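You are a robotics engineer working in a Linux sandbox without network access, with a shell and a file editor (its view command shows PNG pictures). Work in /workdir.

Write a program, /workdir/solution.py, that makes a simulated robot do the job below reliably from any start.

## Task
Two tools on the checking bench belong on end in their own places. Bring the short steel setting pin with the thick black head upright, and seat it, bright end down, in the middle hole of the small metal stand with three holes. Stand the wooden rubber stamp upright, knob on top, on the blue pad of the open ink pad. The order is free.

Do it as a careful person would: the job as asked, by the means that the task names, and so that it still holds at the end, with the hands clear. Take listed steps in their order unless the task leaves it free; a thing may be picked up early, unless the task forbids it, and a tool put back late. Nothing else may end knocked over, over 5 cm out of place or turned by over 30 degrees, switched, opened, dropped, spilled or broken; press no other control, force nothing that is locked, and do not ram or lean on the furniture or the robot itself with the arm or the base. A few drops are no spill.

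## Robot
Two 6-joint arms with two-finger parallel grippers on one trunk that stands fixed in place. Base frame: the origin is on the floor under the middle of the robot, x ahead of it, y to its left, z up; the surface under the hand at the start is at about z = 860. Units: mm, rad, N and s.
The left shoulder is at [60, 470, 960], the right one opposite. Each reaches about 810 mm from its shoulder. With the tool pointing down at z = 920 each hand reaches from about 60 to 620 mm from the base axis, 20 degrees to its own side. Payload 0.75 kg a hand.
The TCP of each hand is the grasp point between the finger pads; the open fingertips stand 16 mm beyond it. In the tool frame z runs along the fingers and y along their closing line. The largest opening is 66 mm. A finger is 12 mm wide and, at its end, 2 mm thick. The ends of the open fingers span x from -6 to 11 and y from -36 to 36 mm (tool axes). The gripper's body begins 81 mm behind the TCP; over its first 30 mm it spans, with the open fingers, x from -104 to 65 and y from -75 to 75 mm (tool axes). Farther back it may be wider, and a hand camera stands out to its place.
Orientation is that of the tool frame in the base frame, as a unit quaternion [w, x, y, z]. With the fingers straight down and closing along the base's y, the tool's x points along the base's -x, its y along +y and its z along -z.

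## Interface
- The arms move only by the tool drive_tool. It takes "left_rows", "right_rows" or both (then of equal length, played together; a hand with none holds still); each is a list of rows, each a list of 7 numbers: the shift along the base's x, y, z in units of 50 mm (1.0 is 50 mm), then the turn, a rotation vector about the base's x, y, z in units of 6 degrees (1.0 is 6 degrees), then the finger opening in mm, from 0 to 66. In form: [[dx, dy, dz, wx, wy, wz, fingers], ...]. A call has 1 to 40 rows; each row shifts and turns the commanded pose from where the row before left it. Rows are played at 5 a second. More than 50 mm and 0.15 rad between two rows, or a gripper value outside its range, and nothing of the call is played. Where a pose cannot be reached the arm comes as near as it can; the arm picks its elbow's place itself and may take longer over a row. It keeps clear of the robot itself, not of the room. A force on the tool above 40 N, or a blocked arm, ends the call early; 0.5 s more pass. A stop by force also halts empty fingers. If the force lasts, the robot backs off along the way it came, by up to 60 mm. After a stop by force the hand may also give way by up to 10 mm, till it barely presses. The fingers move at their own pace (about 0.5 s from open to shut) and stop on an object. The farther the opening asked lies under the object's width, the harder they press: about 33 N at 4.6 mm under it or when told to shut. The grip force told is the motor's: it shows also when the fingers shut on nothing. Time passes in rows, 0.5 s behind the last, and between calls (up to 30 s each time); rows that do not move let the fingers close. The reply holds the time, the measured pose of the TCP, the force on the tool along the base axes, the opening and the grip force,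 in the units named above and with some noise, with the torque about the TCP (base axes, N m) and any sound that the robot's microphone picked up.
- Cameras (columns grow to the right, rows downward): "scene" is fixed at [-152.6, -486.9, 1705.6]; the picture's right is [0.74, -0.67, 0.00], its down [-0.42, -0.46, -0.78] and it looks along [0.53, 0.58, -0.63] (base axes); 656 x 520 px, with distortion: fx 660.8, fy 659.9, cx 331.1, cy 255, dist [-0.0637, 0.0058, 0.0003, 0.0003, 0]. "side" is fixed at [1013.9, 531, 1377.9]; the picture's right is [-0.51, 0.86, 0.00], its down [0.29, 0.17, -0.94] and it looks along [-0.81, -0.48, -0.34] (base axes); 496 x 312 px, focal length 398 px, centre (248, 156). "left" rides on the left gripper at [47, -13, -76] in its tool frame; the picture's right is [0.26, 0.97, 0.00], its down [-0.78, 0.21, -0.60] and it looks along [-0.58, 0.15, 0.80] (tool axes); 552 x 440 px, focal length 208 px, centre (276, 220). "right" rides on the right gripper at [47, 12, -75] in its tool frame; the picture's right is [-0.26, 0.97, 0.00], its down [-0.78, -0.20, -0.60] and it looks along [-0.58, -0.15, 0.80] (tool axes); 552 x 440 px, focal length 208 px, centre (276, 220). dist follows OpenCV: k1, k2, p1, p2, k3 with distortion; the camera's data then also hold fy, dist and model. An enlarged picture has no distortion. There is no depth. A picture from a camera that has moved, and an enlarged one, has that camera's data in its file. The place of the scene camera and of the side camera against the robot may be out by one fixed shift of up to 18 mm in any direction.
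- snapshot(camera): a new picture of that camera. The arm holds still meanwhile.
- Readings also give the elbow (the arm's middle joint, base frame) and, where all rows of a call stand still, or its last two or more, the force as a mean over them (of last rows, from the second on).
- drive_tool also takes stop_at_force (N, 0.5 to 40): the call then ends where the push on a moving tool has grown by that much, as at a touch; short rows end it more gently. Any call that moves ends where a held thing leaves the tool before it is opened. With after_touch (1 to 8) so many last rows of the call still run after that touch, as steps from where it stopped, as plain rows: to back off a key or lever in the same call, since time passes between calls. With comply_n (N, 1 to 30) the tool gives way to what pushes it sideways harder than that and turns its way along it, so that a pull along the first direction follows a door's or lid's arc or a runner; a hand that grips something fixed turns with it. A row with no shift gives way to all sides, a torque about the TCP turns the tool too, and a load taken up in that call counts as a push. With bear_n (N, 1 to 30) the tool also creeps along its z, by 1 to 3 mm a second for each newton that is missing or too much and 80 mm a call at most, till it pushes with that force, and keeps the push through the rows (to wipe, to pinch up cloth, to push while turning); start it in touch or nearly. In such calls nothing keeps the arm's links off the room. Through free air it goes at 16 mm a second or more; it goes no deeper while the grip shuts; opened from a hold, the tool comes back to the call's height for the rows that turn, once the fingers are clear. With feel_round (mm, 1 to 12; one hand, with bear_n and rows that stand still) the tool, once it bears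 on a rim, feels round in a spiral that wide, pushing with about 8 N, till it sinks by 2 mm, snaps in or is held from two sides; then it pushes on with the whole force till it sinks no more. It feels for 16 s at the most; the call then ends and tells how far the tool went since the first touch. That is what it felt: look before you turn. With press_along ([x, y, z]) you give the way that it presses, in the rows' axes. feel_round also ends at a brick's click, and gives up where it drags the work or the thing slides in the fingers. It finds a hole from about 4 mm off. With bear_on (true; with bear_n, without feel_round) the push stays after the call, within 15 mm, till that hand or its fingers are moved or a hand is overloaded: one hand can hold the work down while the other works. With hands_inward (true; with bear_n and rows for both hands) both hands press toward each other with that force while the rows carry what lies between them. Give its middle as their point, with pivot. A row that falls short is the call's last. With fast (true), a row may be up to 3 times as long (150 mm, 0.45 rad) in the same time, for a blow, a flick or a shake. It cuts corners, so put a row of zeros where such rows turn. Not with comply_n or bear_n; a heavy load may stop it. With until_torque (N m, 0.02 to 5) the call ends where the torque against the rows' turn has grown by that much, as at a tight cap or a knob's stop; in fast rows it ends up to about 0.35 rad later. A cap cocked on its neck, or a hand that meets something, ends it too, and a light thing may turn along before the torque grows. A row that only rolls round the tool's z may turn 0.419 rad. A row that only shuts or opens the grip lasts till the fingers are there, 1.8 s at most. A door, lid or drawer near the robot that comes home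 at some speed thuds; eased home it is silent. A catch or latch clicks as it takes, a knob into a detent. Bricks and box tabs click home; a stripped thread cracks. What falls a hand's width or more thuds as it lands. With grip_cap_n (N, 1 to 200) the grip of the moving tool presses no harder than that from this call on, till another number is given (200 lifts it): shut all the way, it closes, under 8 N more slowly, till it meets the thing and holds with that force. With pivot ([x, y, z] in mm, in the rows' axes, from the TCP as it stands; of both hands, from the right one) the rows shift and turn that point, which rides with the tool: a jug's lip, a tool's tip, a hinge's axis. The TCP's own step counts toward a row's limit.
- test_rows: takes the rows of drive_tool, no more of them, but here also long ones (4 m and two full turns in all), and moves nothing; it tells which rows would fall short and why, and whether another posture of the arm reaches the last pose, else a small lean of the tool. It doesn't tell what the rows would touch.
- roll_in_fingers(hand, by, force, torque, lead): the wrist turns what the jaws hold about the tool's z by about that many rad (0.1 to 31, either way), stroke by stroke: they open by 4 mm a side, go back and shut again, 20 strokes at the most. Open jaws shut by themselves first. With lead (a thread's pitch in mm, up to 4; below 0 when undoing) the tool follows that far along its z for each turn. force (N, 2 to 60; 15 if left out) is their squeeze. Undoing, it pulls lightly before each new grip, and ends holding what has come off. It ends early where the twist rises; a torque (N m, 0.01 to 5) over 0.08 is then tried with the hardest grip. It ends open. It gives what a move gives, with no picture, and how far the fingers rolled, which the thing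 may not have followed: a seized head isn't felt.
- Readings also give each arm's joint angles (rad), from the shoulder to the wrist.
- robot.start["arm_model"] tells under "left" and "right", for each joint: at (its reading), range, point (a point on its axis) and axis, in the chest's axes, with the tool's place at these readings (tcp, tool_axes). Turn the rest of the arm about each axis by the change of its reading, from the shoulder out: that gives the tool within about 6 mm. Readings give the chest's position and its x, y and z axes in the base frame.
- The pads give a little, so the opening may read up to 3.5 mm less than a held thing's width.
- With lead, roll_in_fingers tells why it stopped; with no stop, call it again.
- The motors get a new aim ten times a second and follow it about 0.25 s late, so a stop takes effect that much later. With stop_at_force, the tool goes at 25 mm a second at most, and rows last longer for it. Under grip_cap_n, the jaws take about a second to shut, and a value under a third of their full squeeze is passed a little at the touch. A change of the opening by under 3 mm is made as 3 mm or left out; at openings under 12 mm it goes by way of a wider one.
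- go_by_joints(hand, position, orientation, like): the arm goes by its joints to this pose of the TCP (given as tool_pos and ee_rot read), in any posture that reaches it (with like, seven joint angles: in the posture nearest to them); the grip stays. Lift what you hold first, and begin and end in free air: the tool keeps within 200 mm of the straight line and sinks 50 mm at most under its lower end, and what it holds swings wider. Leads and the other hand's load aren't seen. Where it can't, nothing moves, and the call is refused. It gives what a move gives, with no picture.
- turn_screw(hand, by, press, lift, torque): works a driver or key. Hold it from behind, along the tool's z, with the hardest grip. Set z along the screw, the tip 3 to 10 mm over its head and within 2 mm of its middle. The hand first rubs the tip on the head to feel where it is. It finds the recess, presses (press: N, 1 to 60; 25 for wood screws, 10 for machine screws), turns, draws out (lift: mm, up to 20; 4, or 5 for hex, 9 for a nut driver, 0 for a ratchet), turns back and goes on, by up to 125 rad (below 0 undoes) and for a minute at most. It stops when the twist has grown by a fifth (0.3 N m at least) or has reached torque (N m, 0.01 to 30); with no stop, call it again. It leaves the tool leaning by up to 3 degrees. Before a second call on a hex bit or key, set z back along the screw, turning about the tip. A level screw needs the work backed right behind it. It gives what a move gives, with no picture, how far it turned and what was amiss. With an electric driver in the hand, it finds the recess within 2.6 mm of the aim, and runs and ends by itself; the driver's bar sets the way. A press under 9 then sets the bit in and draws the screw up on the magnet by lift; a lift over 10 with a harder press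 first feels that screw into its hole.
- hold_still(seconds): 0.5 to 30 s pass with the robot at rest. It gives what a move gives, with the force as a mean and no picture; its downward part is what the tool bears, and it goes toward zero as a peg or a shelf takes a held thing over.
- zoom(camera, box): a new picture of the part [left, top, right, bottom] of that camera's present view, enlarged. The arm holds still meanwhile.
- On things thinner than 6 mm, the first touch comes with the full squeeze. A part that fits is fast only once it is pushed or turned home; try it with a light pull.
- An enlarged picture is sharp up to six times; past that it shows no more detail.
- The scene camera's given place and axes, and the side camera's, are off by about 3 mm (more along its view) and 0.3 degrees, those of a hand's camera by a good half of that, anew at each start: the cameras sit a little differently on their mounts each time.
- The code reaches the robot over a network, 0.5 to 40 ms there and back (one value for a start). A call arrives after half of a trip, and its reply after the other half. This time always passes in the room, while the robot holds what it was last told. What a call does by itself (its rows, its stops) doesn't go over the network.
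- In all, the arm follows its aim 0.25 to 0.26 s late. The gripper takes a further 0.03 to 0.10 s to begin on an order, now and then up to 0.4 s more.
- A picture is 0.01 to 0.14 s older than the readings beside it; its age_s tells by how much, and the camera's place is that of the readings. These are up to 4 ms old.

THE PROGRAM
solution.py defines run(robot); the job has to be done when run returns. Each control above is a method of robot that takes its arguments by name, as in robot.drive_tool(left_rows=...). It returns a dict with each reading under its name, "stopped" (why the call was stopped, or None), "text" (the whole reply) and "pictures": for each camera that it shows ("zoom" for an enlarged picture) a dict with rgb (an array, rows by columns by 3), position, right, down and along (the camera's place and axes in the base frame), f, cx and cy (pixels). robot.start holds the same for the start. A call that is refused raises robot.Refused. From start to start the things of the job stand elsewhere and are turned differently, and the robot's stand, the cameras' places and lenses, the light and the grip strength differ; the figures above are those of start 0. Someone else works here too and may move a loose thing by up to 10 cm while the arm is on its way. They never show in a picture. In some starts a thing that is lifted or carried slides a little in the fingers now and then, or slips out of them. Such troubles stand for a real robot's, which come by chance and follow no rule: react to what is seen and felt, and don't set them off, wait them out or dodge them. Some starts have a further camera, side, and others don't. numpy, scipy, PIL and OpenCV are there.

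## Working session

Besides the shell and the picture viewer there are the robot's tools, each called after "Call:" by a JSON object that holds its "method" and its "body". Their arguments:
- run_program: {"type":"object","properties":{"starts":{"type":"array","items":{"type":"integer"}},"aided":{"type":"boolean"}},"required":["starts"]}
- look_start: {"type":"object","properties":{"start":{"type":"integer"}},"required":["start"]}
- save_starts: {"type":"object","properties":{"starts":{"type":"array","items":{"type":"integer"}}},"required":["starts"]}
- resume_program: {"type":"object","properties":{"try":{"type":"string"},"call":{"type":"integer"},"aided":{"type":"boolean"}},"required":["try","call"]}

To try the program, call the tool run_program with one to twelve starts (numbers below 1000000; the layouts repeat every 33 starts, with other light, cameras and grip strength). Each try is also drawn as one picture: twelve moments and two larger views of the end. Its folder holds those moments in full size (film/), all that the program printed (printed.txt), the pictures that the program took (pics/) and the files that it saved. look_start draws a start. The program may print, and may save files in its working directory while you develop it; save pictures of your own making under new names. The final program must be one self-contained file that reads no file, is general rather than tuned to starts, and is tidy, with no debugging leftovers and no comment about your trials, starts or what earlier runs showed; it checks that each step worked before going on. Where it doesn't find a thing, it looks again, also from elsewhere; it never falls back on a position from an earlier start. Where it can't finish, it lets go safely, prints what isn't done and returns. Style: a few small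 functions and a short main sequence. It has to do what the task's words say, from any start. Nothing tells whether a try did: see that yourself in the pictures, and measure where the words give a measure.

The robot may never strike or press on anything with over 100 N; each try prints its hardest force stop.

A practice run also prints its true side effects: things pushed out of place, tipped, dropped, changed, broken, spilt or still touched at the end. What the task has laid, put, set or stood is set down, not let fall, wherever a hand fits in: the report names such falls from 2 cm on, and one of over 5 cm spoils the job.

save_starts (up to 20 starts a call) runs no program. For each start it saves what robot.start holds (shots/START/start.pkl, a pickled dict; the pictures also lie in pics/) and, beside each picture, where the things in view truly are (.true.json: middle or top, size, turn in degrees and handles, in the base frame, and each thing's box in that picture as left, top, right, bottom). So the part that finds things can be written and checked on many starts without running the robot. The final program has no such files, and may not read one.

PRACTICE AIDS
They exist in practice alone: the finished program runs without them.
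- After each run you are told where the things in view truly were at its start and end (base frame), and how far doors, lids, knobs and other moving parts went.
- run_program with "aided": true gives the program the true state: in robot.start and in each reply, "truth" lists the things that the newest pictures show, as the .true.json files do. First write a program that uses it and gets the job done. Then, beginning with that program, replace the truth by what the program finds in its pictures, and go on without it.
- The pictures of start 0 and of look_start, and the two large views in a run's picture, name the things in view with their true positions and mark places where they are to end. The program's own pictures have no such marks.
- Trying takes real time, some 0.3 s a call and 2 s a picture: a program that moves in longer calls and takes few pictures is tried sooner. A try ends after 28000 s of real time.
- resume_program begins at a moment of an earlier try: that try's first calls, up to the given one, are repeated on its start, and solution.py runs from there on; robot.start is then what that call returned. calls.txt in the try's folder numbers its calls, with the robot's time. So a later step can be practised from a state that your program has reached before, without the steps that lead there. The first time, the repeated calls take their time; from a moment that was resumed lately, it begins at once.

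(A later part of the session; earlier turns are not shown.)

Call:
{"method": "run_program", "body": {"starts": [102,103,105,107,108,109,110,111,112,113,114,115]}}

```text
start 102: the program ran to its end; ended at 193 s after 134 calls; force stops 0; side effects: none; picture: runs/028_start102/film.png
truly, at the start (base frame, mm): setting pin middle [534.0, -69.0, 871.0], turned -89.0 degrees; middle pin stand hole top [480.0, -220.0, 872.0], turned -90.0 degrees; rubber stamp middle [542.0, 70.0, 897.0], turned -90.0 degrees; ink pad top [376.0, 195.0, 874.0], turned -2.0 degrees; ink pad middle [377.0, 231.0, 868.0], turned -2.0 degrees; left battery catch middle [700.0, -558.0, 1077.0], turned to 0.0 degrees (shut 0.0, open 50.0); pin stand middle [480.0, -220.0, 879.0], turned -90.0 degrees; battery pack middle [700.0, -590.0, 1096.0], turned -90.0 degrees; right battery catch middle [700.0, -622.0, 1077.0], turned to 0.0 degrees (shut 0.0, open 50.0); left bench drawer middle [448.0, 397.0, 741.0], slid to 0.0 (shut 0.0, open 360.0)
truly, at the end (base frame, mm): setting pin middle [483.0, -221.0, 912.0], turned 66.0 degrees; middle pin stand hole top [481.0, -220.0, 872.0], turned -90.0 degrees; rubber stamp middle [374.0, 192.0, 913.0], turned -2.0 degrees; ink pad top [376.0, 195.0, 874.0], turned -2.0 degrees; ink pad middle [377.0, 231.0, 868.0], turned -2.0 degrees; pin stand middle [481.0, -220.0, 879.0], turned -90.0 degrees; left battery catch middle [700.0, -558.0, 1077.0], turned to 0.0 degrees (shut 0.0, open 50.0); battery pack middle [700.0, -590.0, 1096.0], turned -90.0 degrees; right battery catch middle [700.0, -622.0, 1077.0], turned to 0.0 degrees (shut 0.0, open 50.0)
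truly, parts that move: left battery catch turns from 0 (shut) to 50 (open) degrees: 0 at the start, 0 to 0 on the way, 0 at the end; right battery catch turns from 0 (shut) to 50 (open) degrees: 0 at the start, 0 to 0 on the way, 0 at the end; left bench drawer slides from 0 (shut) to 360 (open) mm: 0 at the start, 0 to 0 on the way, 0 at the end; middle bench drawer slides from 0 (shut) to 360 (open) mm: 0 at the start, 0 to 0 on the way, 0 at the end; scanner switch slides from 0 (shut) to 16 (open) mm: 0 at the start, 0 to 0 on the way, 0 at the end

start 103: the program ran to its end; ended at 189 s after 128 calls; force stops 0; side effects: none; picture: runs/028_start103/film.png
truly, at the start (base frame, mm): setting pin middle [534.0, -69.0, 871.0], turned -89.0 degrees; middle pin stand hole top [480.0, -220.0, 872.0], turned -90.0 degrees; rubber stamp middle [542.0, 70.0, 897.0], turned -90.0 degrees; ink pad top [311.0, 172.0, 874.0], turned -99.0 degrees; left battery catch middle [700.0, -558.0, 1077.0], turned to 0.0 degrees (shut 0.0, open 50.0); pin stand middle [480.0, -220.0, 879.0], turned -90.0 degrees; ink pad middle [347.0, 166.0, 868.0], turned -99.0 degrees; battery pack middle [700.0, -590.0, 1096.0], turned -90.0 degrees; right battery catch middle [700.0, -622.0, 1077.0], turned to 0.0 degrees (shut 0.0, open 50.0); left bench drawer middle [448.0, 397.0, 741.0], slid to 0.0 (shut 0.0, open 360.0)
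truly, at the end (base frame, mm): setting pin middle [483.0, -220.0, 912.0], turned 82.0 degrees; middle pin stand hole top [482.0, -219.0, 872.0], turned -90.0 degrees; rubber stamp middle [312.0, 171.0, 913.0], turned -100.0 degrees; ink pad top [311.0, 172.0, 874.0], turned -99.0 degrees; ink pad middle [347.0, 166.0, 868.0], turned -99.0 degrees; pin stand middle [482.0, -219.0, 879.0], turned -90.0 degrees; left battery catch middle [700.0, -558.0, 1077.0], turned to 0.0 degrees (shut 0.0, open 50.0); battery pack middle [700.0, -590.0, 1096.0], turned -90.0 degrees; right battery catch middle [700.0, -622.0, 1077.0], turned to 0.0 degrees (shut 0.0, open 50.0); left bench drawer middle [448.0, 397.0, 741.0], slid to 0.0 (shut 0.0, open 360.0)
truly, parts that move: left battery catch turns from 0 (shut) to 50 (open) degrees: 0 at the start, 0 to 0 on the way, 0 at the end; right battery catch turns from 0 (shut) to 50 (open) degrees: 0 at the start, 0 to 0 on the way, 0 at the end; left bench drawer slides from 0 (shut) to 360 (open) mm: 0 at the start, 0 to 0 on the way, 0 at the end; middle bench drawer slides from 0 (shut) to 360 (open) mm: 0 at the start, 0 to 0 on the way, 0 at the end; scanner switch slides from 0 (shut) to 16 (open) mm: 0 at the start, 0 to 0 on the way, 0 at the end

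start 105: the program ran to its end; ended at 169 s after 118 calls; force stops 0; side effects: none; picture: runs/028_start105/film.png
truly, at the start (base frame, mm): setting pin middle [484.0, -69.0, 871.0], turned -89.0 degrees; middle pin stand hole top [430.0, -220.0, 872.0], turned -90.0 degrees; rubber stamp middle [492.0, 70.0, 897.0], turned -90.0 degrees; ink pad top [292.0, 294.0, 874.0], turned -67.0 degrees; ink pad middle [325.0, 308.0, 868.0], turned -67.0 degrees; left battery catch middle [650.0, -558.0, 1077.0], turned to 0.0 degrees (shut 0.0, open 50.0); battery pack middle [650.0, -590.0, 1096.0], turned -90.0 degrees; right battery catch middle [650.0, -622.0, 1077.0], turned to 0.0 degrees (shut 0.0, open 50.0); pin stand middle [430.0, -220.0, 879.0], turned -90.0 degrees; scanner switch middle [614.0, -582.0, 905.0], slid to 0.0 (shut 0.0, open 16.0); scanner tool head middle [649.0, -592.0, 965.0], turned -90.0 degrees; left bench drawer middle [398.0, 397.0, 741.0], slid to 0.0 (shut 0.0, open 360.0)
truly, at the end (base frame, mm): setting pin middle [433.0, -220.0, 912.0], turned 82.0 degrees; middle pin stand hole top [432.0, -220.0, 872.0], turned -90.0 degrees; rubber stamp middle [293.0, 294.0, 913.0], turned -66.0 degrees; ink pad top [292.0, 294.0, 874.0], turned -67.0 degrees; ink pad middle [325.0, 308.0, 868.0], turned -67.0 degrees; left battery catch middle [650.0, -558.0, 1077.0], turned to 0.0 degrees (shut 0.0, open 50.0); battery pack middle [650.0, -590.0, 1096.0], turned -90.0 degrees; right battery catch middle [650.0, -622.0, 1077.0], turned to 0.0 degrees (shut 0.0, open 50.0); pin stand middle [432.0, -220.0, 879.0], turned -90.0 degrees; left bench drawer middle [398.0, 397.0, 741.0], slid to 0.0 (shut 0.0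, open 360.0); scanner tool head middle [649.0, -592.0, 965.0], turned -90.0 degrees
truly, parts that move: left battery catch turns from 0 (shut) to 50 (open) degrees: 0 at the start, 0 to 0 on the way, 0 at the end; right battery catch turns from 0 (shut) to 50 (open) degrees: 0 at the start, 0 to 0 on the way, 0 at the end; scanner switch slides from 0 (shut) to 16 (open) mm: 0 at the start, 0 to 0 on the way, 0 at the end; left bench drawer slides from 0 (shut) to 360 (open) mm: 0 at the start, 0 to 0 on the way, 0 at the end; middle bench drawer slides from 0 (shut) to 360 (open) mm: 0 at the start, 0 to 0 on the way, 0 at the end

start 107: the program ran to its end; ended at 179 s after 125 calls; force stops 0; side effects: none; picture: runs/028_start107/film.png
truly, at the start (base frame, mm): setting pin middle [534.0, -69.0, 871.0], turned -89.0 degrees; middle pin stand hole top [480.0, -220.0, 872.0], turned -90.0 degrees; rubber stamp middle [542.0, 70.0, 897.0], turned -90.0 degrees; ink pad top [467.0, 341.0, 874.0], turned -30.0 degrees; ink pad middle [485.0, 372.0, 868.0], turned -30.0 degrees; left battery catch middle [700.0, -558.0, 1077.0], turned to 0.0 degrees (shut 0.0, open 50.0); battery pack middle [700.0, -590.0, 1096.0], turned -90.0 degrees; pin stand middle [480.0, -220.0, 879.0], turned -90.0 degrees; right battery catch middle [700.0, -622.0, 1077.0], turned to 0.0 degrees (shut 0.0, open 50.0); left bench drawer middle [448.0, 397.0, 741.0], slid to 0.0 (shut 0.0, open 360.0)
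truly, at the end (base frame, mm): setting pin middle [481.0, -221.0, 912.0], turned 65.0 degrees; middle pin stand hole top [480.0, -220.0, 872.0], turned -90.0 degrees; rubber stamp middle [469.0, 339.0, 913.0], turned -30.0 degrees; ink pad top [467.0, 341.0, 874.0], turned -30.0 degrees; ink pad middle [485.0, 372.0, 868.0], turned -30.0 degrees; left battery catch middle [700.0, -558.0, 1077.0], turned to 0.0 degrees (shut 0.0, open 50.0); pin stand middle [480.0, -220.0, 879.0], turned -90.0 degrees; battery pack middle [700.0, -590.0, 1096.0], turned -90.0 degrees; right battery catch middle [700.0, -622.0, 1077.0], turned to 0.0 degrees (shut 0.0, open 50.0)
truly, parts that move: left battery catch turns from 0 (shut) to 50 (open) degrees: 0 at the start, 0 to 0 on the way, 0 at the end; right battery catch turns from 0 (shut) to 50 (open) degrees: 0 at the start, 0 to 0 on the way, 0 at the end; left bench drawer slides from 0 (shut) to 360 (open) mm: 0 at the start, 0 to 0 on the way, 0 at the end; middle bench drawer slides from 0 (shut) to 360 (open) mm: 0 at the start, 0 to 0 on the way, 0 at the end; scanner switch slides from 0 (shut) to 16 (open) mm: 0 at the start, 0 to 0 on the way, 0 at the end

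start 108: the program ran to its end; ended at 2504 s after 2194 calls; force stops 0; side effects: none; picture: runs/028_start108/film.png
truly, at the start (base frame, mm): setting pin middle [534.0, -69.0, 871.0], turned -89.0 degrees; middle pin stand hole top [480.0, -220.0, 872.0], turned -90.0 degrees; rubber stamp middle [524.0, 51.0, 899.0], turned 171.0 degrees; ink pad top [526.0, 133.0, 874.0], turned 75.0 degrees; pin stand middle [480.0, -220.0, 879.0], turned -90.0 degrees; left bench drawer middle [448.0, 397.0, 741.0], slid to 0.0 (shut 0.0, open 360.0)
truly, at the end (base frame, mm): middle pin stand hole top [480.0, -220.0, 872.0], turned -90.0 degrees; rubber stamp middle [525.0, 129.0, 913.0], turned -105.0 degrees; ink pad top [526.0, 133.0, 874.0], turned 75.0 degrees; pin stand middle [480.0, -220.0, 879.0], turned -90.0 degrees; left battery catch middle [700.0, -559.0, 1077.0], turned to 0.0 degrees (shut 0.0, open 50.0); battery pack middle [700.0, -590.0, 1096.0], turned -90.0 degrees; right battery catch middle [700.0, -622.0, 1077.0], turned to 0.0 degrees (shut 0.0, open 50.0)
truly, parts that move: left bench drawer slides from 0 (shut) to 360 (open) mm: 0 at the start, 0 to 0 on the way, 0 at the end; middle bench drawer slides from 0 (shut) to 360 (open) mm: 0 at the start, 0 to 0 on the way, 0 at the end; left battery catch turns from 0 (shut) to 50 (open) degrees: 0 at the start, 0 to 0 on the way, 0 at the end; right bench drawer slides from 0 (shut) to 360 (open) mm: 0 at the start, 0 to 0 on the way, 0 at the end; right battery catch turns from 0 (shut) to 50 (open) degrees: 0 at the start, 0 to 0 on the way, 0 at the end
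the right arm stopped short: stopped in row 19 (right hand): the held thing left the tool; the commanded pose is now the measured one
cannot see the setting pin
cannot see the setting pin
cannot see the setting pin
cannot see the setting pin
cannot see the setting pin
cannot see the setting pin
cannot see the setting pin
cannot see the setting pin
the setting pin is no longer where it was
cannot see the setting pin
cannot see the setting pin
cannot see the setting pin
the setting pin is no longer where it was
the setting pin is no longer where it was
the right arm cannot reach on from here
cannot see the setting pin
not done: the setting pin is not in its place

start 109: the program ran to its end; ended at 183 s after 133 calls; force stops 0; side effects: none; picture: runs/028_start109/film.png
truly, at the start (base frame, mm): setting pin middle [534.0, -69.0, 871.0], turned -89.0 degrees; middle pin stand hole top [480.0, -220.0, 872.0], turned -90.0 degrees; rubber stamp middle [542.0, 70.0, 897.0], turned -90.0 degrees; ink pad top [391.0, 225.0, 874.0], turned 10.0 degrees; ink pad middle [385.0, 261.0, 868.0], turned 10.0 degrees; left battery catch middle [700.0, -558.0, 1077.0], turned to 0.0 degrees (shut 0.0, open 50.0); pin stand middle [480.0, -220.0, 879.0], turned -90.0 degrees; battery pack middle [700.0, -590.0, 1096.0], turned -90.0 degrees; right battery catch middle [700.0, -622.0, 1077.0], turned to 0.0 degrees (shut 0.0, open 50.0); left bench drawer middle [448.0, 397.0, 741.0], slid to 0.0 (shut 0.0, open 360.0)
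truly, at the end (base frame, mm): setting pin middle [480.0, -221.0, 912.0], turned 64.0 degrees; middle pin stand hole top [479.0, -221.0, 872.0], turned -90.0 degrees; rubber stamp middle [394.0, 223.0, 913.0], turned 10.0 degrees; ink pad top [391.0, 225.0, 874.0], turned 10.0 degrees; ink pad middle [385.0, 261.0, 868.0], turned 10.0 degrees; left battery catch middle [700.0, -558.0, 1077.0], turned to 0.0 degrees (shut 0.0, open 50.0); pin stand middle [479.0, -221.0, 879.0], turned -90.0 degrees; battery pack middle [700.0, -590.0, 1096.0], turned -90.0 degrees; right battery catch middle [700.0, -622.0, 1077.0], turned to 0.0 degrees (shut 0.0, open 50.0); left bench drawer middle [448.0, 397.0, 741.0], slid to 0.0 (shut 0.0, open 360.0)
truly, parts that move: left battery catch turns from 0 (shut) to 50 (open) degrees: 0 at the start, 0 to 0 on the way, 0 at the end; right battery catch turns from 0 (shut) to 50 (open) degrees: 0 at the start, 0 to 0 on the way, 0 at the end; left bench drawer slides from 0 (shut) to 360 (open) mm: 0 at the start, 0 to 0 on the way, 0 at the end; middle bench drawer slides from 0 (shut) to 360 (open) mm: 0 at the start, 0 to 0 on the way, 0 at the end; scanner switch slides from 0 (shut) to 16 (open) mm: 0 at the start, 0 to 0 on the way, 0 at the end

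start 110: the program ran to its end; ended at 192 s after 128 calls; force stops 0; side effects: none; picture: runs/028_start110/film.png
truly, at the start (base frame, mm): setting pin middle [484.0, -69.0, 871.0], turned -89.0 degrees; middle pin stand hole top [430.0, -220.0, 872.0], turned -90.0 degrees; rubber stamp middle [492.0, 70.0, 897.0], turned -90.0 degrees; ink pad top [278.0, 207.0, 874.0], turned -90.0 degrees; left battery catch middle [650.0, -558.0, 1077.0], turned to 0.0 degrees (shut 0.0, open 50.0); battery pack middle [650.0, -590.0, 1096.0], turned -90.0 degrees; right battery catch middle [650.0, -622.0, 1077.0], turned to 0.0 degrees (shut 0.0, open 50.0); ink pad middle [314.0, 207.0, 868.0], turned -90.0 degrees; pin stand middle [430.0, -220.0, 879.0], turned -90.0 degrees; scanner switch middle [614.0, -582.0, 905.0], slid to 0.0 (shut 0.0, open 16.0); scanner tool head middle [649.0, -592.0, 965.0], turned -90.0 degrees; left bench drawer middle [398.0, 397.0, 741.0], slid to 0.0 (shut 0.0, open 360.0)
truly, at the end (base frame, mm): setting pin middle [434.0, -220.0, 912.0], turned 83.0 degrees; middle pin stand hole top [432.0, -220.0, 872.0], turned -90.0 degrees; rubber stamp middle [274.0, 206.0, 913.0], turned -91.0 degrees; ink pad top [278.0, 207.0, 874.0], turned -90.0 degrees; left battery catch middle [650.0, -558.0, 1077.0], turned to 0.0 degrees (shut 0.0, open 50.0); battery pack middle [650.0, -590.0, 1096.0], turned -90.0 degrees; ink pad middle [314.0, 207.0, 868.0], turned -90.0 degrees; right battery catch middle [650.0, -622.0, 1077.0], turned to 0.0 degrees (shut 0.0, open 50.0); pin stand middle [432.0, -220.0, 879.0], turned -90.0 degrees; scanner switch middle [614.0, -582.0, 905.0], slid to 0.0 (shut 0.0,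 open 16.0); left bench drawer middle [398.0, 397.0, 741.0], slid to 0.0 (shut 0.0, open 360.0); scanner tool head middle [649.0, -592.0, 965.0], turned -90.0 degrees
truly, parts that move: left battery catch turns from 0 (shut) to 50 (open) degrees: 0 at the start, 0 to 0 on the way, 0 at the end; right battery catch turns from 0 (shut) to 50 (open) degrees: 0 at the start, 0 to 0 on the way, 0 at the end; scanner switch slides from 0 (shut) to 16 (open) mm: 0 at the start, 0 to 0 on the way, 0 at the end; left bench drawer slides from 0 (shut) to 360 (open) mm: 0 at the start, 0 to 0 on the way, 0 at the end; middle bench drawer slides from 0 (shut) to 360 (open) mm: 0 at the start, 0 to 0 on the way, 0 at the end

start 111: the program ran to its end; ended at 307 s after 214 calls; force stops 0; side effects: none; picture: runs/028_start111/film.png
truly, at the start (base frame, mm): setting pin middle [484.0, -119.0, 871.0], turned -89.0 degrees; middle pin stand hole top [430.0, -270.0, 872.0], turned -90.0 degrees; rubber stamp middle [480.0, 19.0, 893.0], turned -91.0 degrees; ink pad top [332.0, 78.0, 874.0], turned -104.0 degrees; pin stand middle [430.0, -270.0, 879.0], turned -90.0 degrees; ink pad middle [367.0, 70.0, 868.0], turned -104.0 degrees; left bench drawer middle [398.0, 347.0, 741.0], slid to 0.0 (shut 0.0, open 360.0)
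truly, at the end (base frame, mm): setting pin middle [433.0, -267.0, 912.0], turned 66.0 degrees; middle pin stand hole top [432.0, -269.0, 872.0], turned -90.0 degrees; rubber stamp middle [334.0, 77.0, 913.0], turned 76.0 degrees; ink pad top [332.0, 78.0, 874.0], turned -104.0 degrees; pin stand middle [432.0, -269.0, 879.0], turned -90.0 degrees; left battery catch middle [650.0, -608.0, 1077.0], turned to 0.0 degrees (shut 0.0, open 50.0); battery pack middle [650.0, -640.0, 1096.0], turned -90.0 degrees; right battery catch middle [650.0, -672.0, 1077.0], turned to 0.0 degrees (shut 0.0, open 50.0); left bench drawer middle [398.0, 347.0, 741.0], slid to 0.0 (shut 0.0, open 360.0)
truly, parts that move: left bench drawer slides from 0 (shut) to 360 (open) mm: 0 at the start, 0 to 0 on the way, 0 at the end; middle bench drawer slides from 0 (shut) to 360 (open) mm: 0 at the start, 0 to 0 on the way, 0 at the end; scanner switch slides from 0 (shut) to 16 (open) mm: 0 at the start, 0 to 0 on the way, 0 at the end; left battery catch turns from 0 (shut) to 50 (open) degrees: 0 at the start, 0 to 0 on the way, 0 at the end; right battery catch turns from 0 (shut) to 50 (open) degrees: 0 at the start, 0 to 0 on the way, 0 at the end
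the rubber stamp is no longer where it was
the left arm stopped short: stopped in row 6 (left hand): the held thing left the tool; the commanded pose is now the measured one

start 112: the program ran to its end; ended at 177 s after 121 calls; force stops 0; side effects: none; picture: runs/028_start112/film.png
truly, at the start (base frame, mm): setting pin middle [534.0, -69.0, 871.0], turned -89.0 degrees; middle pin stand hole top [480.0, -220.0, 872.0], turned -90.0 degrees; rubber stamp middle [542.0, 70.0, 897.0], turned -90.0 degrees; ink pad top [458.0, 279.0, 874.0], turned 147.0 degrees; ink pad middle [438.0, 249.0, 868.0], turned 147.0 degrees; left battery catch middle [700.0, -558.0, 1077.0], turned to 0.0 degrees (shut 0.0, open 50.0); battery pack middle [700.0, -590.0, 1096.0], turned -90.0 degrees; pin stand middle [480.0, -220.0, 879.0], turned -90.0 degrees; right battery catch middle [700.0, -622.0, 1077.0], turned to 0.0 degrees (shut 0.0, open 50.0); left bench drawer middle [448.0, 397.0, 741.0], slid to 0.0 (shut 0.0, open 360.0)
truly, at the end (base frame, mm): setting pin middle [481.0, -218.0, 912.0], turned 64.0 degrees; middle pin stand hole top [481.0, -219.0, 872.0], turned -90.0 degrees; rubber stamp middle [460.0, 281.0, 913.0], turned -34.0 degrees; ink pad top [458.0, 279.0, 874.0], turned 147.0 degrees; ink pad middle [438.0, 249.0, 868.0], turned 147.0 degrees; left battery catch middle [700.0, -558.0, 1077.0], turned to 0.0 degrees (shut 0.0, open 50.0); battery pack middle [700.0, -590.0, 1096.0], turned -90.0 degrees; pin stand middle [481.0, -219.0, 879.0], turned -90.0 degrees; right battery catch middle [700.0, -622.0, 1077.0], turned to 0.0 degrees (shut 0.0, open 50.0)
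truly, parts that move: left battery catch turns from 0 (shut) to 50 (open) degrees: 0 at the start, 0 to 0 on the way, 0 at the end; right battery catch turns from 0 (shut) to 50 (open) degrees: 0 at the start, 0 to 0 on the way, 0 at the end; left bench drawer slides from 0 (shut) to 360 (open) mm: 0 at the start, 0 to 0 on the way, 0 at the end; middle bench drawer slides from 0 (shut) to 360 (open) mm: 0 at the start, 0 to 0 on the way, 0 at the end; scanner switch slides from 0 (shut) to 16 (open) mm: 0 at the start, 0 to 0 on the way, 0 at the end

start 113: the program ran to its end; ended at 198 s after 141 calls; force stops 0; side effects: none; picture: runs/028_start113/film.png
truly, at the start (base frame, mm): setting pin middle [484.0, -69.0, 871.0], turned -89.0 degrees; middle pin stand hole top [430.0, -220.0, 872.0], turned -90.0 degrees; rubber stamp middle [492.0, 70.0, 897.0], turned -90.0 degrees; ink pad top [453.0, 347.0, 874.0], turned 129.0 degrees; ink pad middle [425.0, 324.0, 868.0], turned 129.0 degrees; left battery catch middle [650.0, -558.0, 1077.0], turned to 0.0 degrees (shut 0.0, open 50.0); battery pack middle [650.0, -590.0, 1096.0], turned -90.0 degrees; right battery catch middle [650.0, -622.0, 1077.0], turned to 0.0 degrees (shut 0.0, open 50.0); pin stand middle [430.0, -220.0, 879.0], turned -90.0 degrees; scanner tool head middle [649.0, -592.0, 965.0], turned -90.0 degrees; left bench drawer middle [398.0, 397.0, 741.0], slid to 0.0 (shut 0.0, open 360.0)
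truly, at the end (base frame, mm): setting pin middle [430.0, -219.0, 912.0], turned -135.0 degrees; middle pin stand hole top [430.0, -220.0, 872.0], turned -90.0 degrees; rubber stamp middle [452.0, 346.0, 913.0], turned -50.0 degrees; ink pad top [453.0, 347.0, 874.0], turned 129.0 degrees; ink pad middle [425.0, 324.0, 868.0], turned 129.0 degrees; left battery catch middle [650.0, -558.0, 1077.0], turned to 0.0 degrees (shut 0.0, open 50.0); battery pack middle [650.0, -590.0, 1096.0], turned -90.0 degrees; right battery catch middle [650.0, -622.0, 1077.0], turned to 0.0 degrees (shut 0.0, open 50.0); pin stand middle [430.0, -220.0, 879.0], turned -90.0 degrees; scanner switch middle [614.0, -582.0, 905.0], slid to 0.0 (shut 0.0, open 16.0); scanner tool head middle [649.0, -592.0, 965.0], turned -90.0 degrees
truly, parts that move: left battery catch turns from 0 (shut) to 50 (open) degrees: 0 at the start, 0 to 0 on the way, 0 at the end; right battery catch turns from 0 (shut) to 50 (open) degrees: 0 at the start, 0 to 0 on the way, 0 at the end; left bench drawer slides from 0 (shut) to 360 (open) mm: 0 at the start, 0 to 0 on the way, 0 at the end; scanner switch slides from 0 (shut) to 16 (open) mm: 0 at the start, 0 to 0 on the way, 0 at the end
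the right arm stopped short: stopped in row 6 (right hand): the held thing left the tool; the commanded pose is now the measured one

start 114: the program ran to its end; ended at 172 s after 123 calls; force stops 0; side effects: none; picture: runs/028_start114/film.png
truly, at the start (base frame, mm): setting pin middle [484.0, -119.0, 871.0], turned -89.0 degrees; middle pin stand hole top [430.0, -270.0, 872.0], turned -90.0 degrees; rubber stamp middle [492.0, 20.0, 897.0], turned -90.0 degrees; ink pad top [490.0, 211.0, 874.0], turned 110.0 degrees; pin stand middle [430.0, -270.0, 879.0], turned -90.0 degrees; ink pad middle [456.0, 199.0, 868.0], turned 110.0 degrees; left bench drawer middle [398.0, 347.0, 741.0], slid to 0.0 (shut 0.0, open 360.0)
truly, at the end (base frame, mm): setting pin middle [432.0, -270.0, 912.0], turned 68.0 degrees; middle pin stand hole top [431.0, -270.0, 872.0], turned -90.0 degrees; rubber stamp middle [488.0, 218.0, 913.0], turned -90.0 degrees; ink pad top [490.0, 211.0, 874.0], turned 110.0 degrees; pin stand middle [431.0, -270.0, 879.0], turned -90.0 degrees; left battery catch middle [650.0, -609.0, 1077.0], turned to 0.0 degrees (shut 0.0, open 50.0); battery pack middle [650.0, -640.0, 1096.0], turned -90.0 degrees; right battery catch middle [650.0, -672.0, 1077.0], turned to 0.0 degrees (shut 0.0, open 50.0); ink pad middle [456.0, 199.0, 868.0], turned 110.0 degrees; scanner switch middle [614.0, -632.0, 905.0], slid to 0.0 (shut 0.0, open 16.0); left bench drawer middle [398.0, 347.0, 741.0], slid to 0.0 (shut 0.0, open 360.0)
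truly, parts that move: left bench drawer slides from 0 (shut) to 360 (open) mm: 0 at the start, 0 to 0 on the way, 0 at the end; middle bench drawer slides from 0 (shut) to 360 (open) mm: 0 at the start, 0 to 0 on the way, 0 at the end; left battery catch turns from 0 (shut) to 50 (open) degrees: 0 at the start, 0 to 0 on the way, 0 at the end; scanner switch slides from 0 (shut) to 16 (open) mm: 0 at the start, 0 to 0 on the way, 0 at the end; right battery catch turns from 0 (shut) to 50 (open) degrees: 0 at the start, 0 to 0 on the way, 0 at the end

start 115: the program ran to its end; ended at 165 s after 120 calls; force stops 0; side effects: none; picture: runs/028_start115/film.png
truly, at the start (base frame, mm): setting pin middle [534.0, -19.0, 871.0], turned -89.0 degrees; middle pin stand hole top [480.0, -170.0, 872.0], turned -90.0 degrees; rubber stamp middle [542.0, 120.0, 897.0], turned -90.0 degrees; ink pad top [395.0, 257.0, 874.0], turned -65.0 degrees; ink pad middle [428.0, 272.0, 868.0], turned -65.0 degrees; left battery catch middle [700.0, -508.0, 1077.0], turned to 0.0 degrees (shut 0.0, open 50.0); battery pack middle [700.0, -540.0, 1096.0], turned -90.0 degrees; right battery catch middle [700.0, -572.0, 1077.0], turned to 0.0 degrees (shut 0.0, open 50.0); left bench drawer middle [448.0, 447.0, 741.0], slid to 0.0 (shut 0.0, open 360.0)
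truly, at the end (base frame, mm): setting pin middle [481.0, -169.0, 912.0], turned 68.0 degrees; middle pin stand hole top [480.0, -171.0, 872.0], turned -90.0 degrees; rubber stamp middle [390.0, 257.0, 913.0], turned -67.0 degrees; ink pad top [395.0, 257.0, 874.0], turned -66.0 degrees; ink pad middle [428.0, 272.0, 868.0], turned -66.0 degrees; left battery catch middle [700.0, -508.0, 1077.0], turned to 0.0 degrees (shut 0.0, open 50.0); battery pack middle [700.0, -540.0, 1096.0], turned -90.0 degrees; right battery catch middle [700.0, -572.0, 1077.0], turned to 0.0 degrees (shut 0.0, open 50.0)
truly, parts that move: left battery catch turns from 0 (shut) to 50 (open) degrees: 0 at the start, 0 to 0 on the way, 0 at the end; right battery catch turns from 0 (shut) to 50 (open) degrees: 0 at the start, 0 to 0 on the way, 0 at the end; left bench drawer slides from 0 (shut) to 360 (open) mm: 0 at the start, 0 to 0 on the way, 0 at the end; middle bench drawer slides from 0 (shut) to 360 (open) mm: 0 at the start, 0 to 0 on the way, 0 at the end; scanner switch slides from 0 (shut) to 16 (open) mm: 0 at the start, 0 to 0 on the way, 0 at the end
```

```bash
cd /workdir && ls runs | tail -20 && ls runs/028_start108 | head -30 && cat runs/028_start108/printed.txt | head -60
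```

```text
024_start94
025_start101
025_start83
025_start91
025_start96
025_start98
025_start99
027_start96
028_start102
028_start103
028_start105
028_start107
028_start108
028_start109
028_start110
028_start111
028_start112
028_start113
028_start114
028_start115
calls.txt
film
film.png
pics
printed.txt
solution.py
the right arm stopped short: stopped in row 19 (right hand): the held thing left the tool; the commanded pose is now the measured one
cannot see the setting pin
cannot see the setting pin
cannot see the setting pin
cannot see the setting pin
cannot see the setting pin
cannot see the setting pin
cannot see the setting pin
cannot see the setting pin
the setting pin is no longer where it was
cannot see the setting pin
cannot see the setting pin
cannot see the setting pin
the setting pin is no longer where it was
the setting pin is no longer where it was
the right arm cannot reach on from here
cannot see the setting pin
not done: the setting pin is not in its place
```

View /workdir/runs/028_start108/film.png

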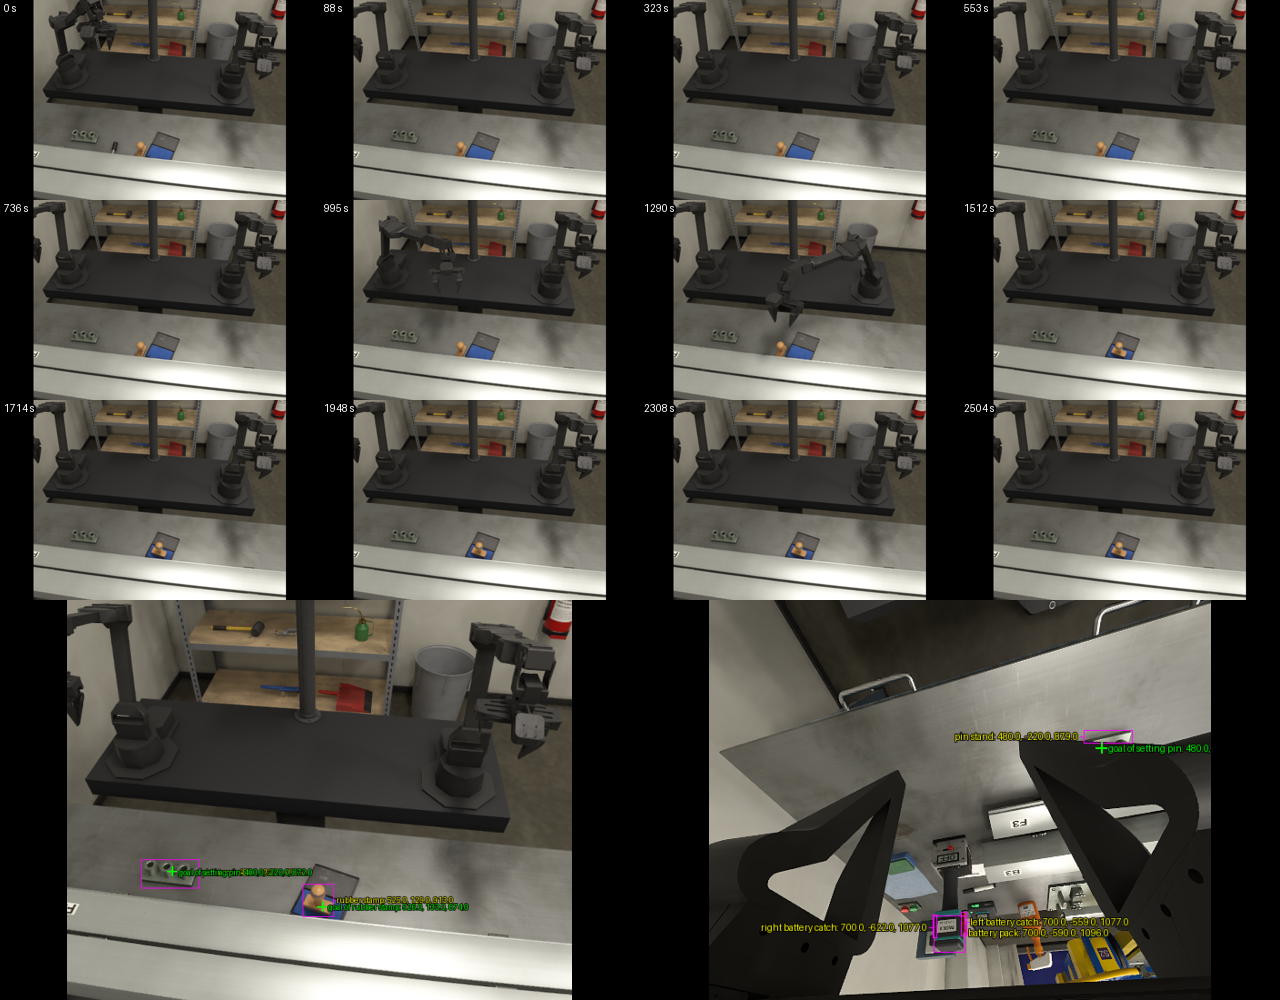

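```bash
cd /workdir && head -90 runs/028_start108/calls.txt | cut -c1-260; ls runs/028_start108/pics | head -80; ls runs/028_start108/film
```

```text
1 0.1 s snapshot
2 0.4 s zoom
3 0.8 s zoom
4 1.6 s zoom
5 2.4 s zoom
6 6.5 s drive_tool
7 6.5 s snapshot
8 6.6 s zoom
9 9.7 s drive_tool
10 9.7 s snapshot
11 9.8 s zoom
12 11.9 s drive_tool
13 18.7 s drive_tool
14 18.7 s zoom
15 20.7 s drive_tool
16 20.7 s zoom
17 22.2 s drive_tool
18 22.2 s zoom
19 23.6 s drive_tool
20 23.6 s zoom
21 24.9 s drive_tool
22 24.9 s zoom
23 26.0 s drive_tool
24 26.0 s zoom
25 26.9 s drive_tool
26 28.2 s drive_tool
27 30.1 s drive_tool
28 32.1 s drive_tool
29 32.1 s zoom
30 37.5 s drive_tool
31 38.6 s drive_tool
32 40.1 s drive_tool
33 43.0 s drive_tool
34 47.4 s drive_tool
35 47.4 s snapshot
36 47.5 s zoom
37 48.2 s zoom
38 48.7 s zoom
39 49.2 s zoom
40 49.9 s zoom
41 50.7 s zoom
42 56.2 s drive_tool
43 56.2 s snapshot
44 56.5 s zoom
45 57.2 s zoom
46 57.7 s zoom
47 58.4 s zoom
48 59.0 s zoom
49 59.6 s snapshot
50 59.7 s zoom
51 60.1 s zoom
52 60.6 s zoom
53 61.3 s zoom
54 62.0 s zoom
55 67.1 s drive_tool
56 67.1 s snapshot
57 67.2 s zoom
58 67.9 s zoom
59 68.8 s zoom
60 69.5 s zoom
61 70.3 s zoom
62 75.4 s drive_tool
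63 79.9 s drive_tool
64 80.0 s snapshot
65 80.1 s zoom
66 80.5 s zoom
67 81.4 s zoom
68 82.1 s zoom
69 82.8 s zoom
70 88.1 s drive_tool
71 90.5 s drive_tool
72 90.5 s snapshot
73 90.7 s zoom
74 91.5 s zoom
75 92.2 s zoom
76 92.8 s zoom
77 93.4 s zoom
78 96.6 s drive_tool
79 99.0 s drive_tool
80 99.0 s snapshot
81 99.2 s zoom
82 99.6 s zoom
83 100.0 s zoom
84 100.6 s zoom
85 101.3 s zoom
86 104.5 s drive_tool
87 110.5 s drive_tool
88 110.5 s snapshot
89 110.7 s zoom
90 111.3 s zoom
000_left.json
000_left.png
000_right.json
000_right.png
000_scene.json
000_scene.png
000_side.json
000_side.png
001_scene.json
001_scene.png
002_zoom.json
002_zoom.png
003_zoom.json
003_zoom.png
004_zoom.json
004_zoom.png
005_zoom.json
005_zoom.png
008_right.json
008_right.png
009_zoom.json
009_zoom.png
011_right.json
011_right.png
012_zoom.json
012_zoom.png
017_zoom.json
017_zoom.png
019_zoom.json
019_zoom.png
021_zoom.json
021_zoom.png
023_zoom.json
023_zoom.png
026_zoom.json
026_zoom.png
028_zoom.json
028_zoom.png
034_zoom.json
034_zoom.png
042_right.json
042_right.png
043_zoom.json
043_zoom.png
044_zoom.json
044_zoom.png
046_zoom.json
046_zoom.png
047_zoom.json
047_zoom.png
048_zoom.json
048_zoom.png
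049_zoom.json
049_zoom.png
052_scene.json
052_scene.png
053_zoom.json
053_zoom.png
054_zoom.json
054_zoom.png
055_zoom.json
055_zoom.png
056_zoom.json
056_zoom.png
057_zoom.json
057_zoom.png
058_side.json
058_side.png
059_zoom.json
059_zoom.png
060_zoom.json
060_zoom.png
061_zoom.json
061_zoom.png
062_zoom.json
062_zoom.png
064_zoom.json
064_zoom.png
067_right.json
067_right.png
00_0s.png
01_88s.png
02_323s.png
03_553s.png
04_736s.png
05_995s.png
06_1290s.png
07_1512s.png
08_1714s.png
09_1948s.png
10_2308s.png
11_2504s.png
```

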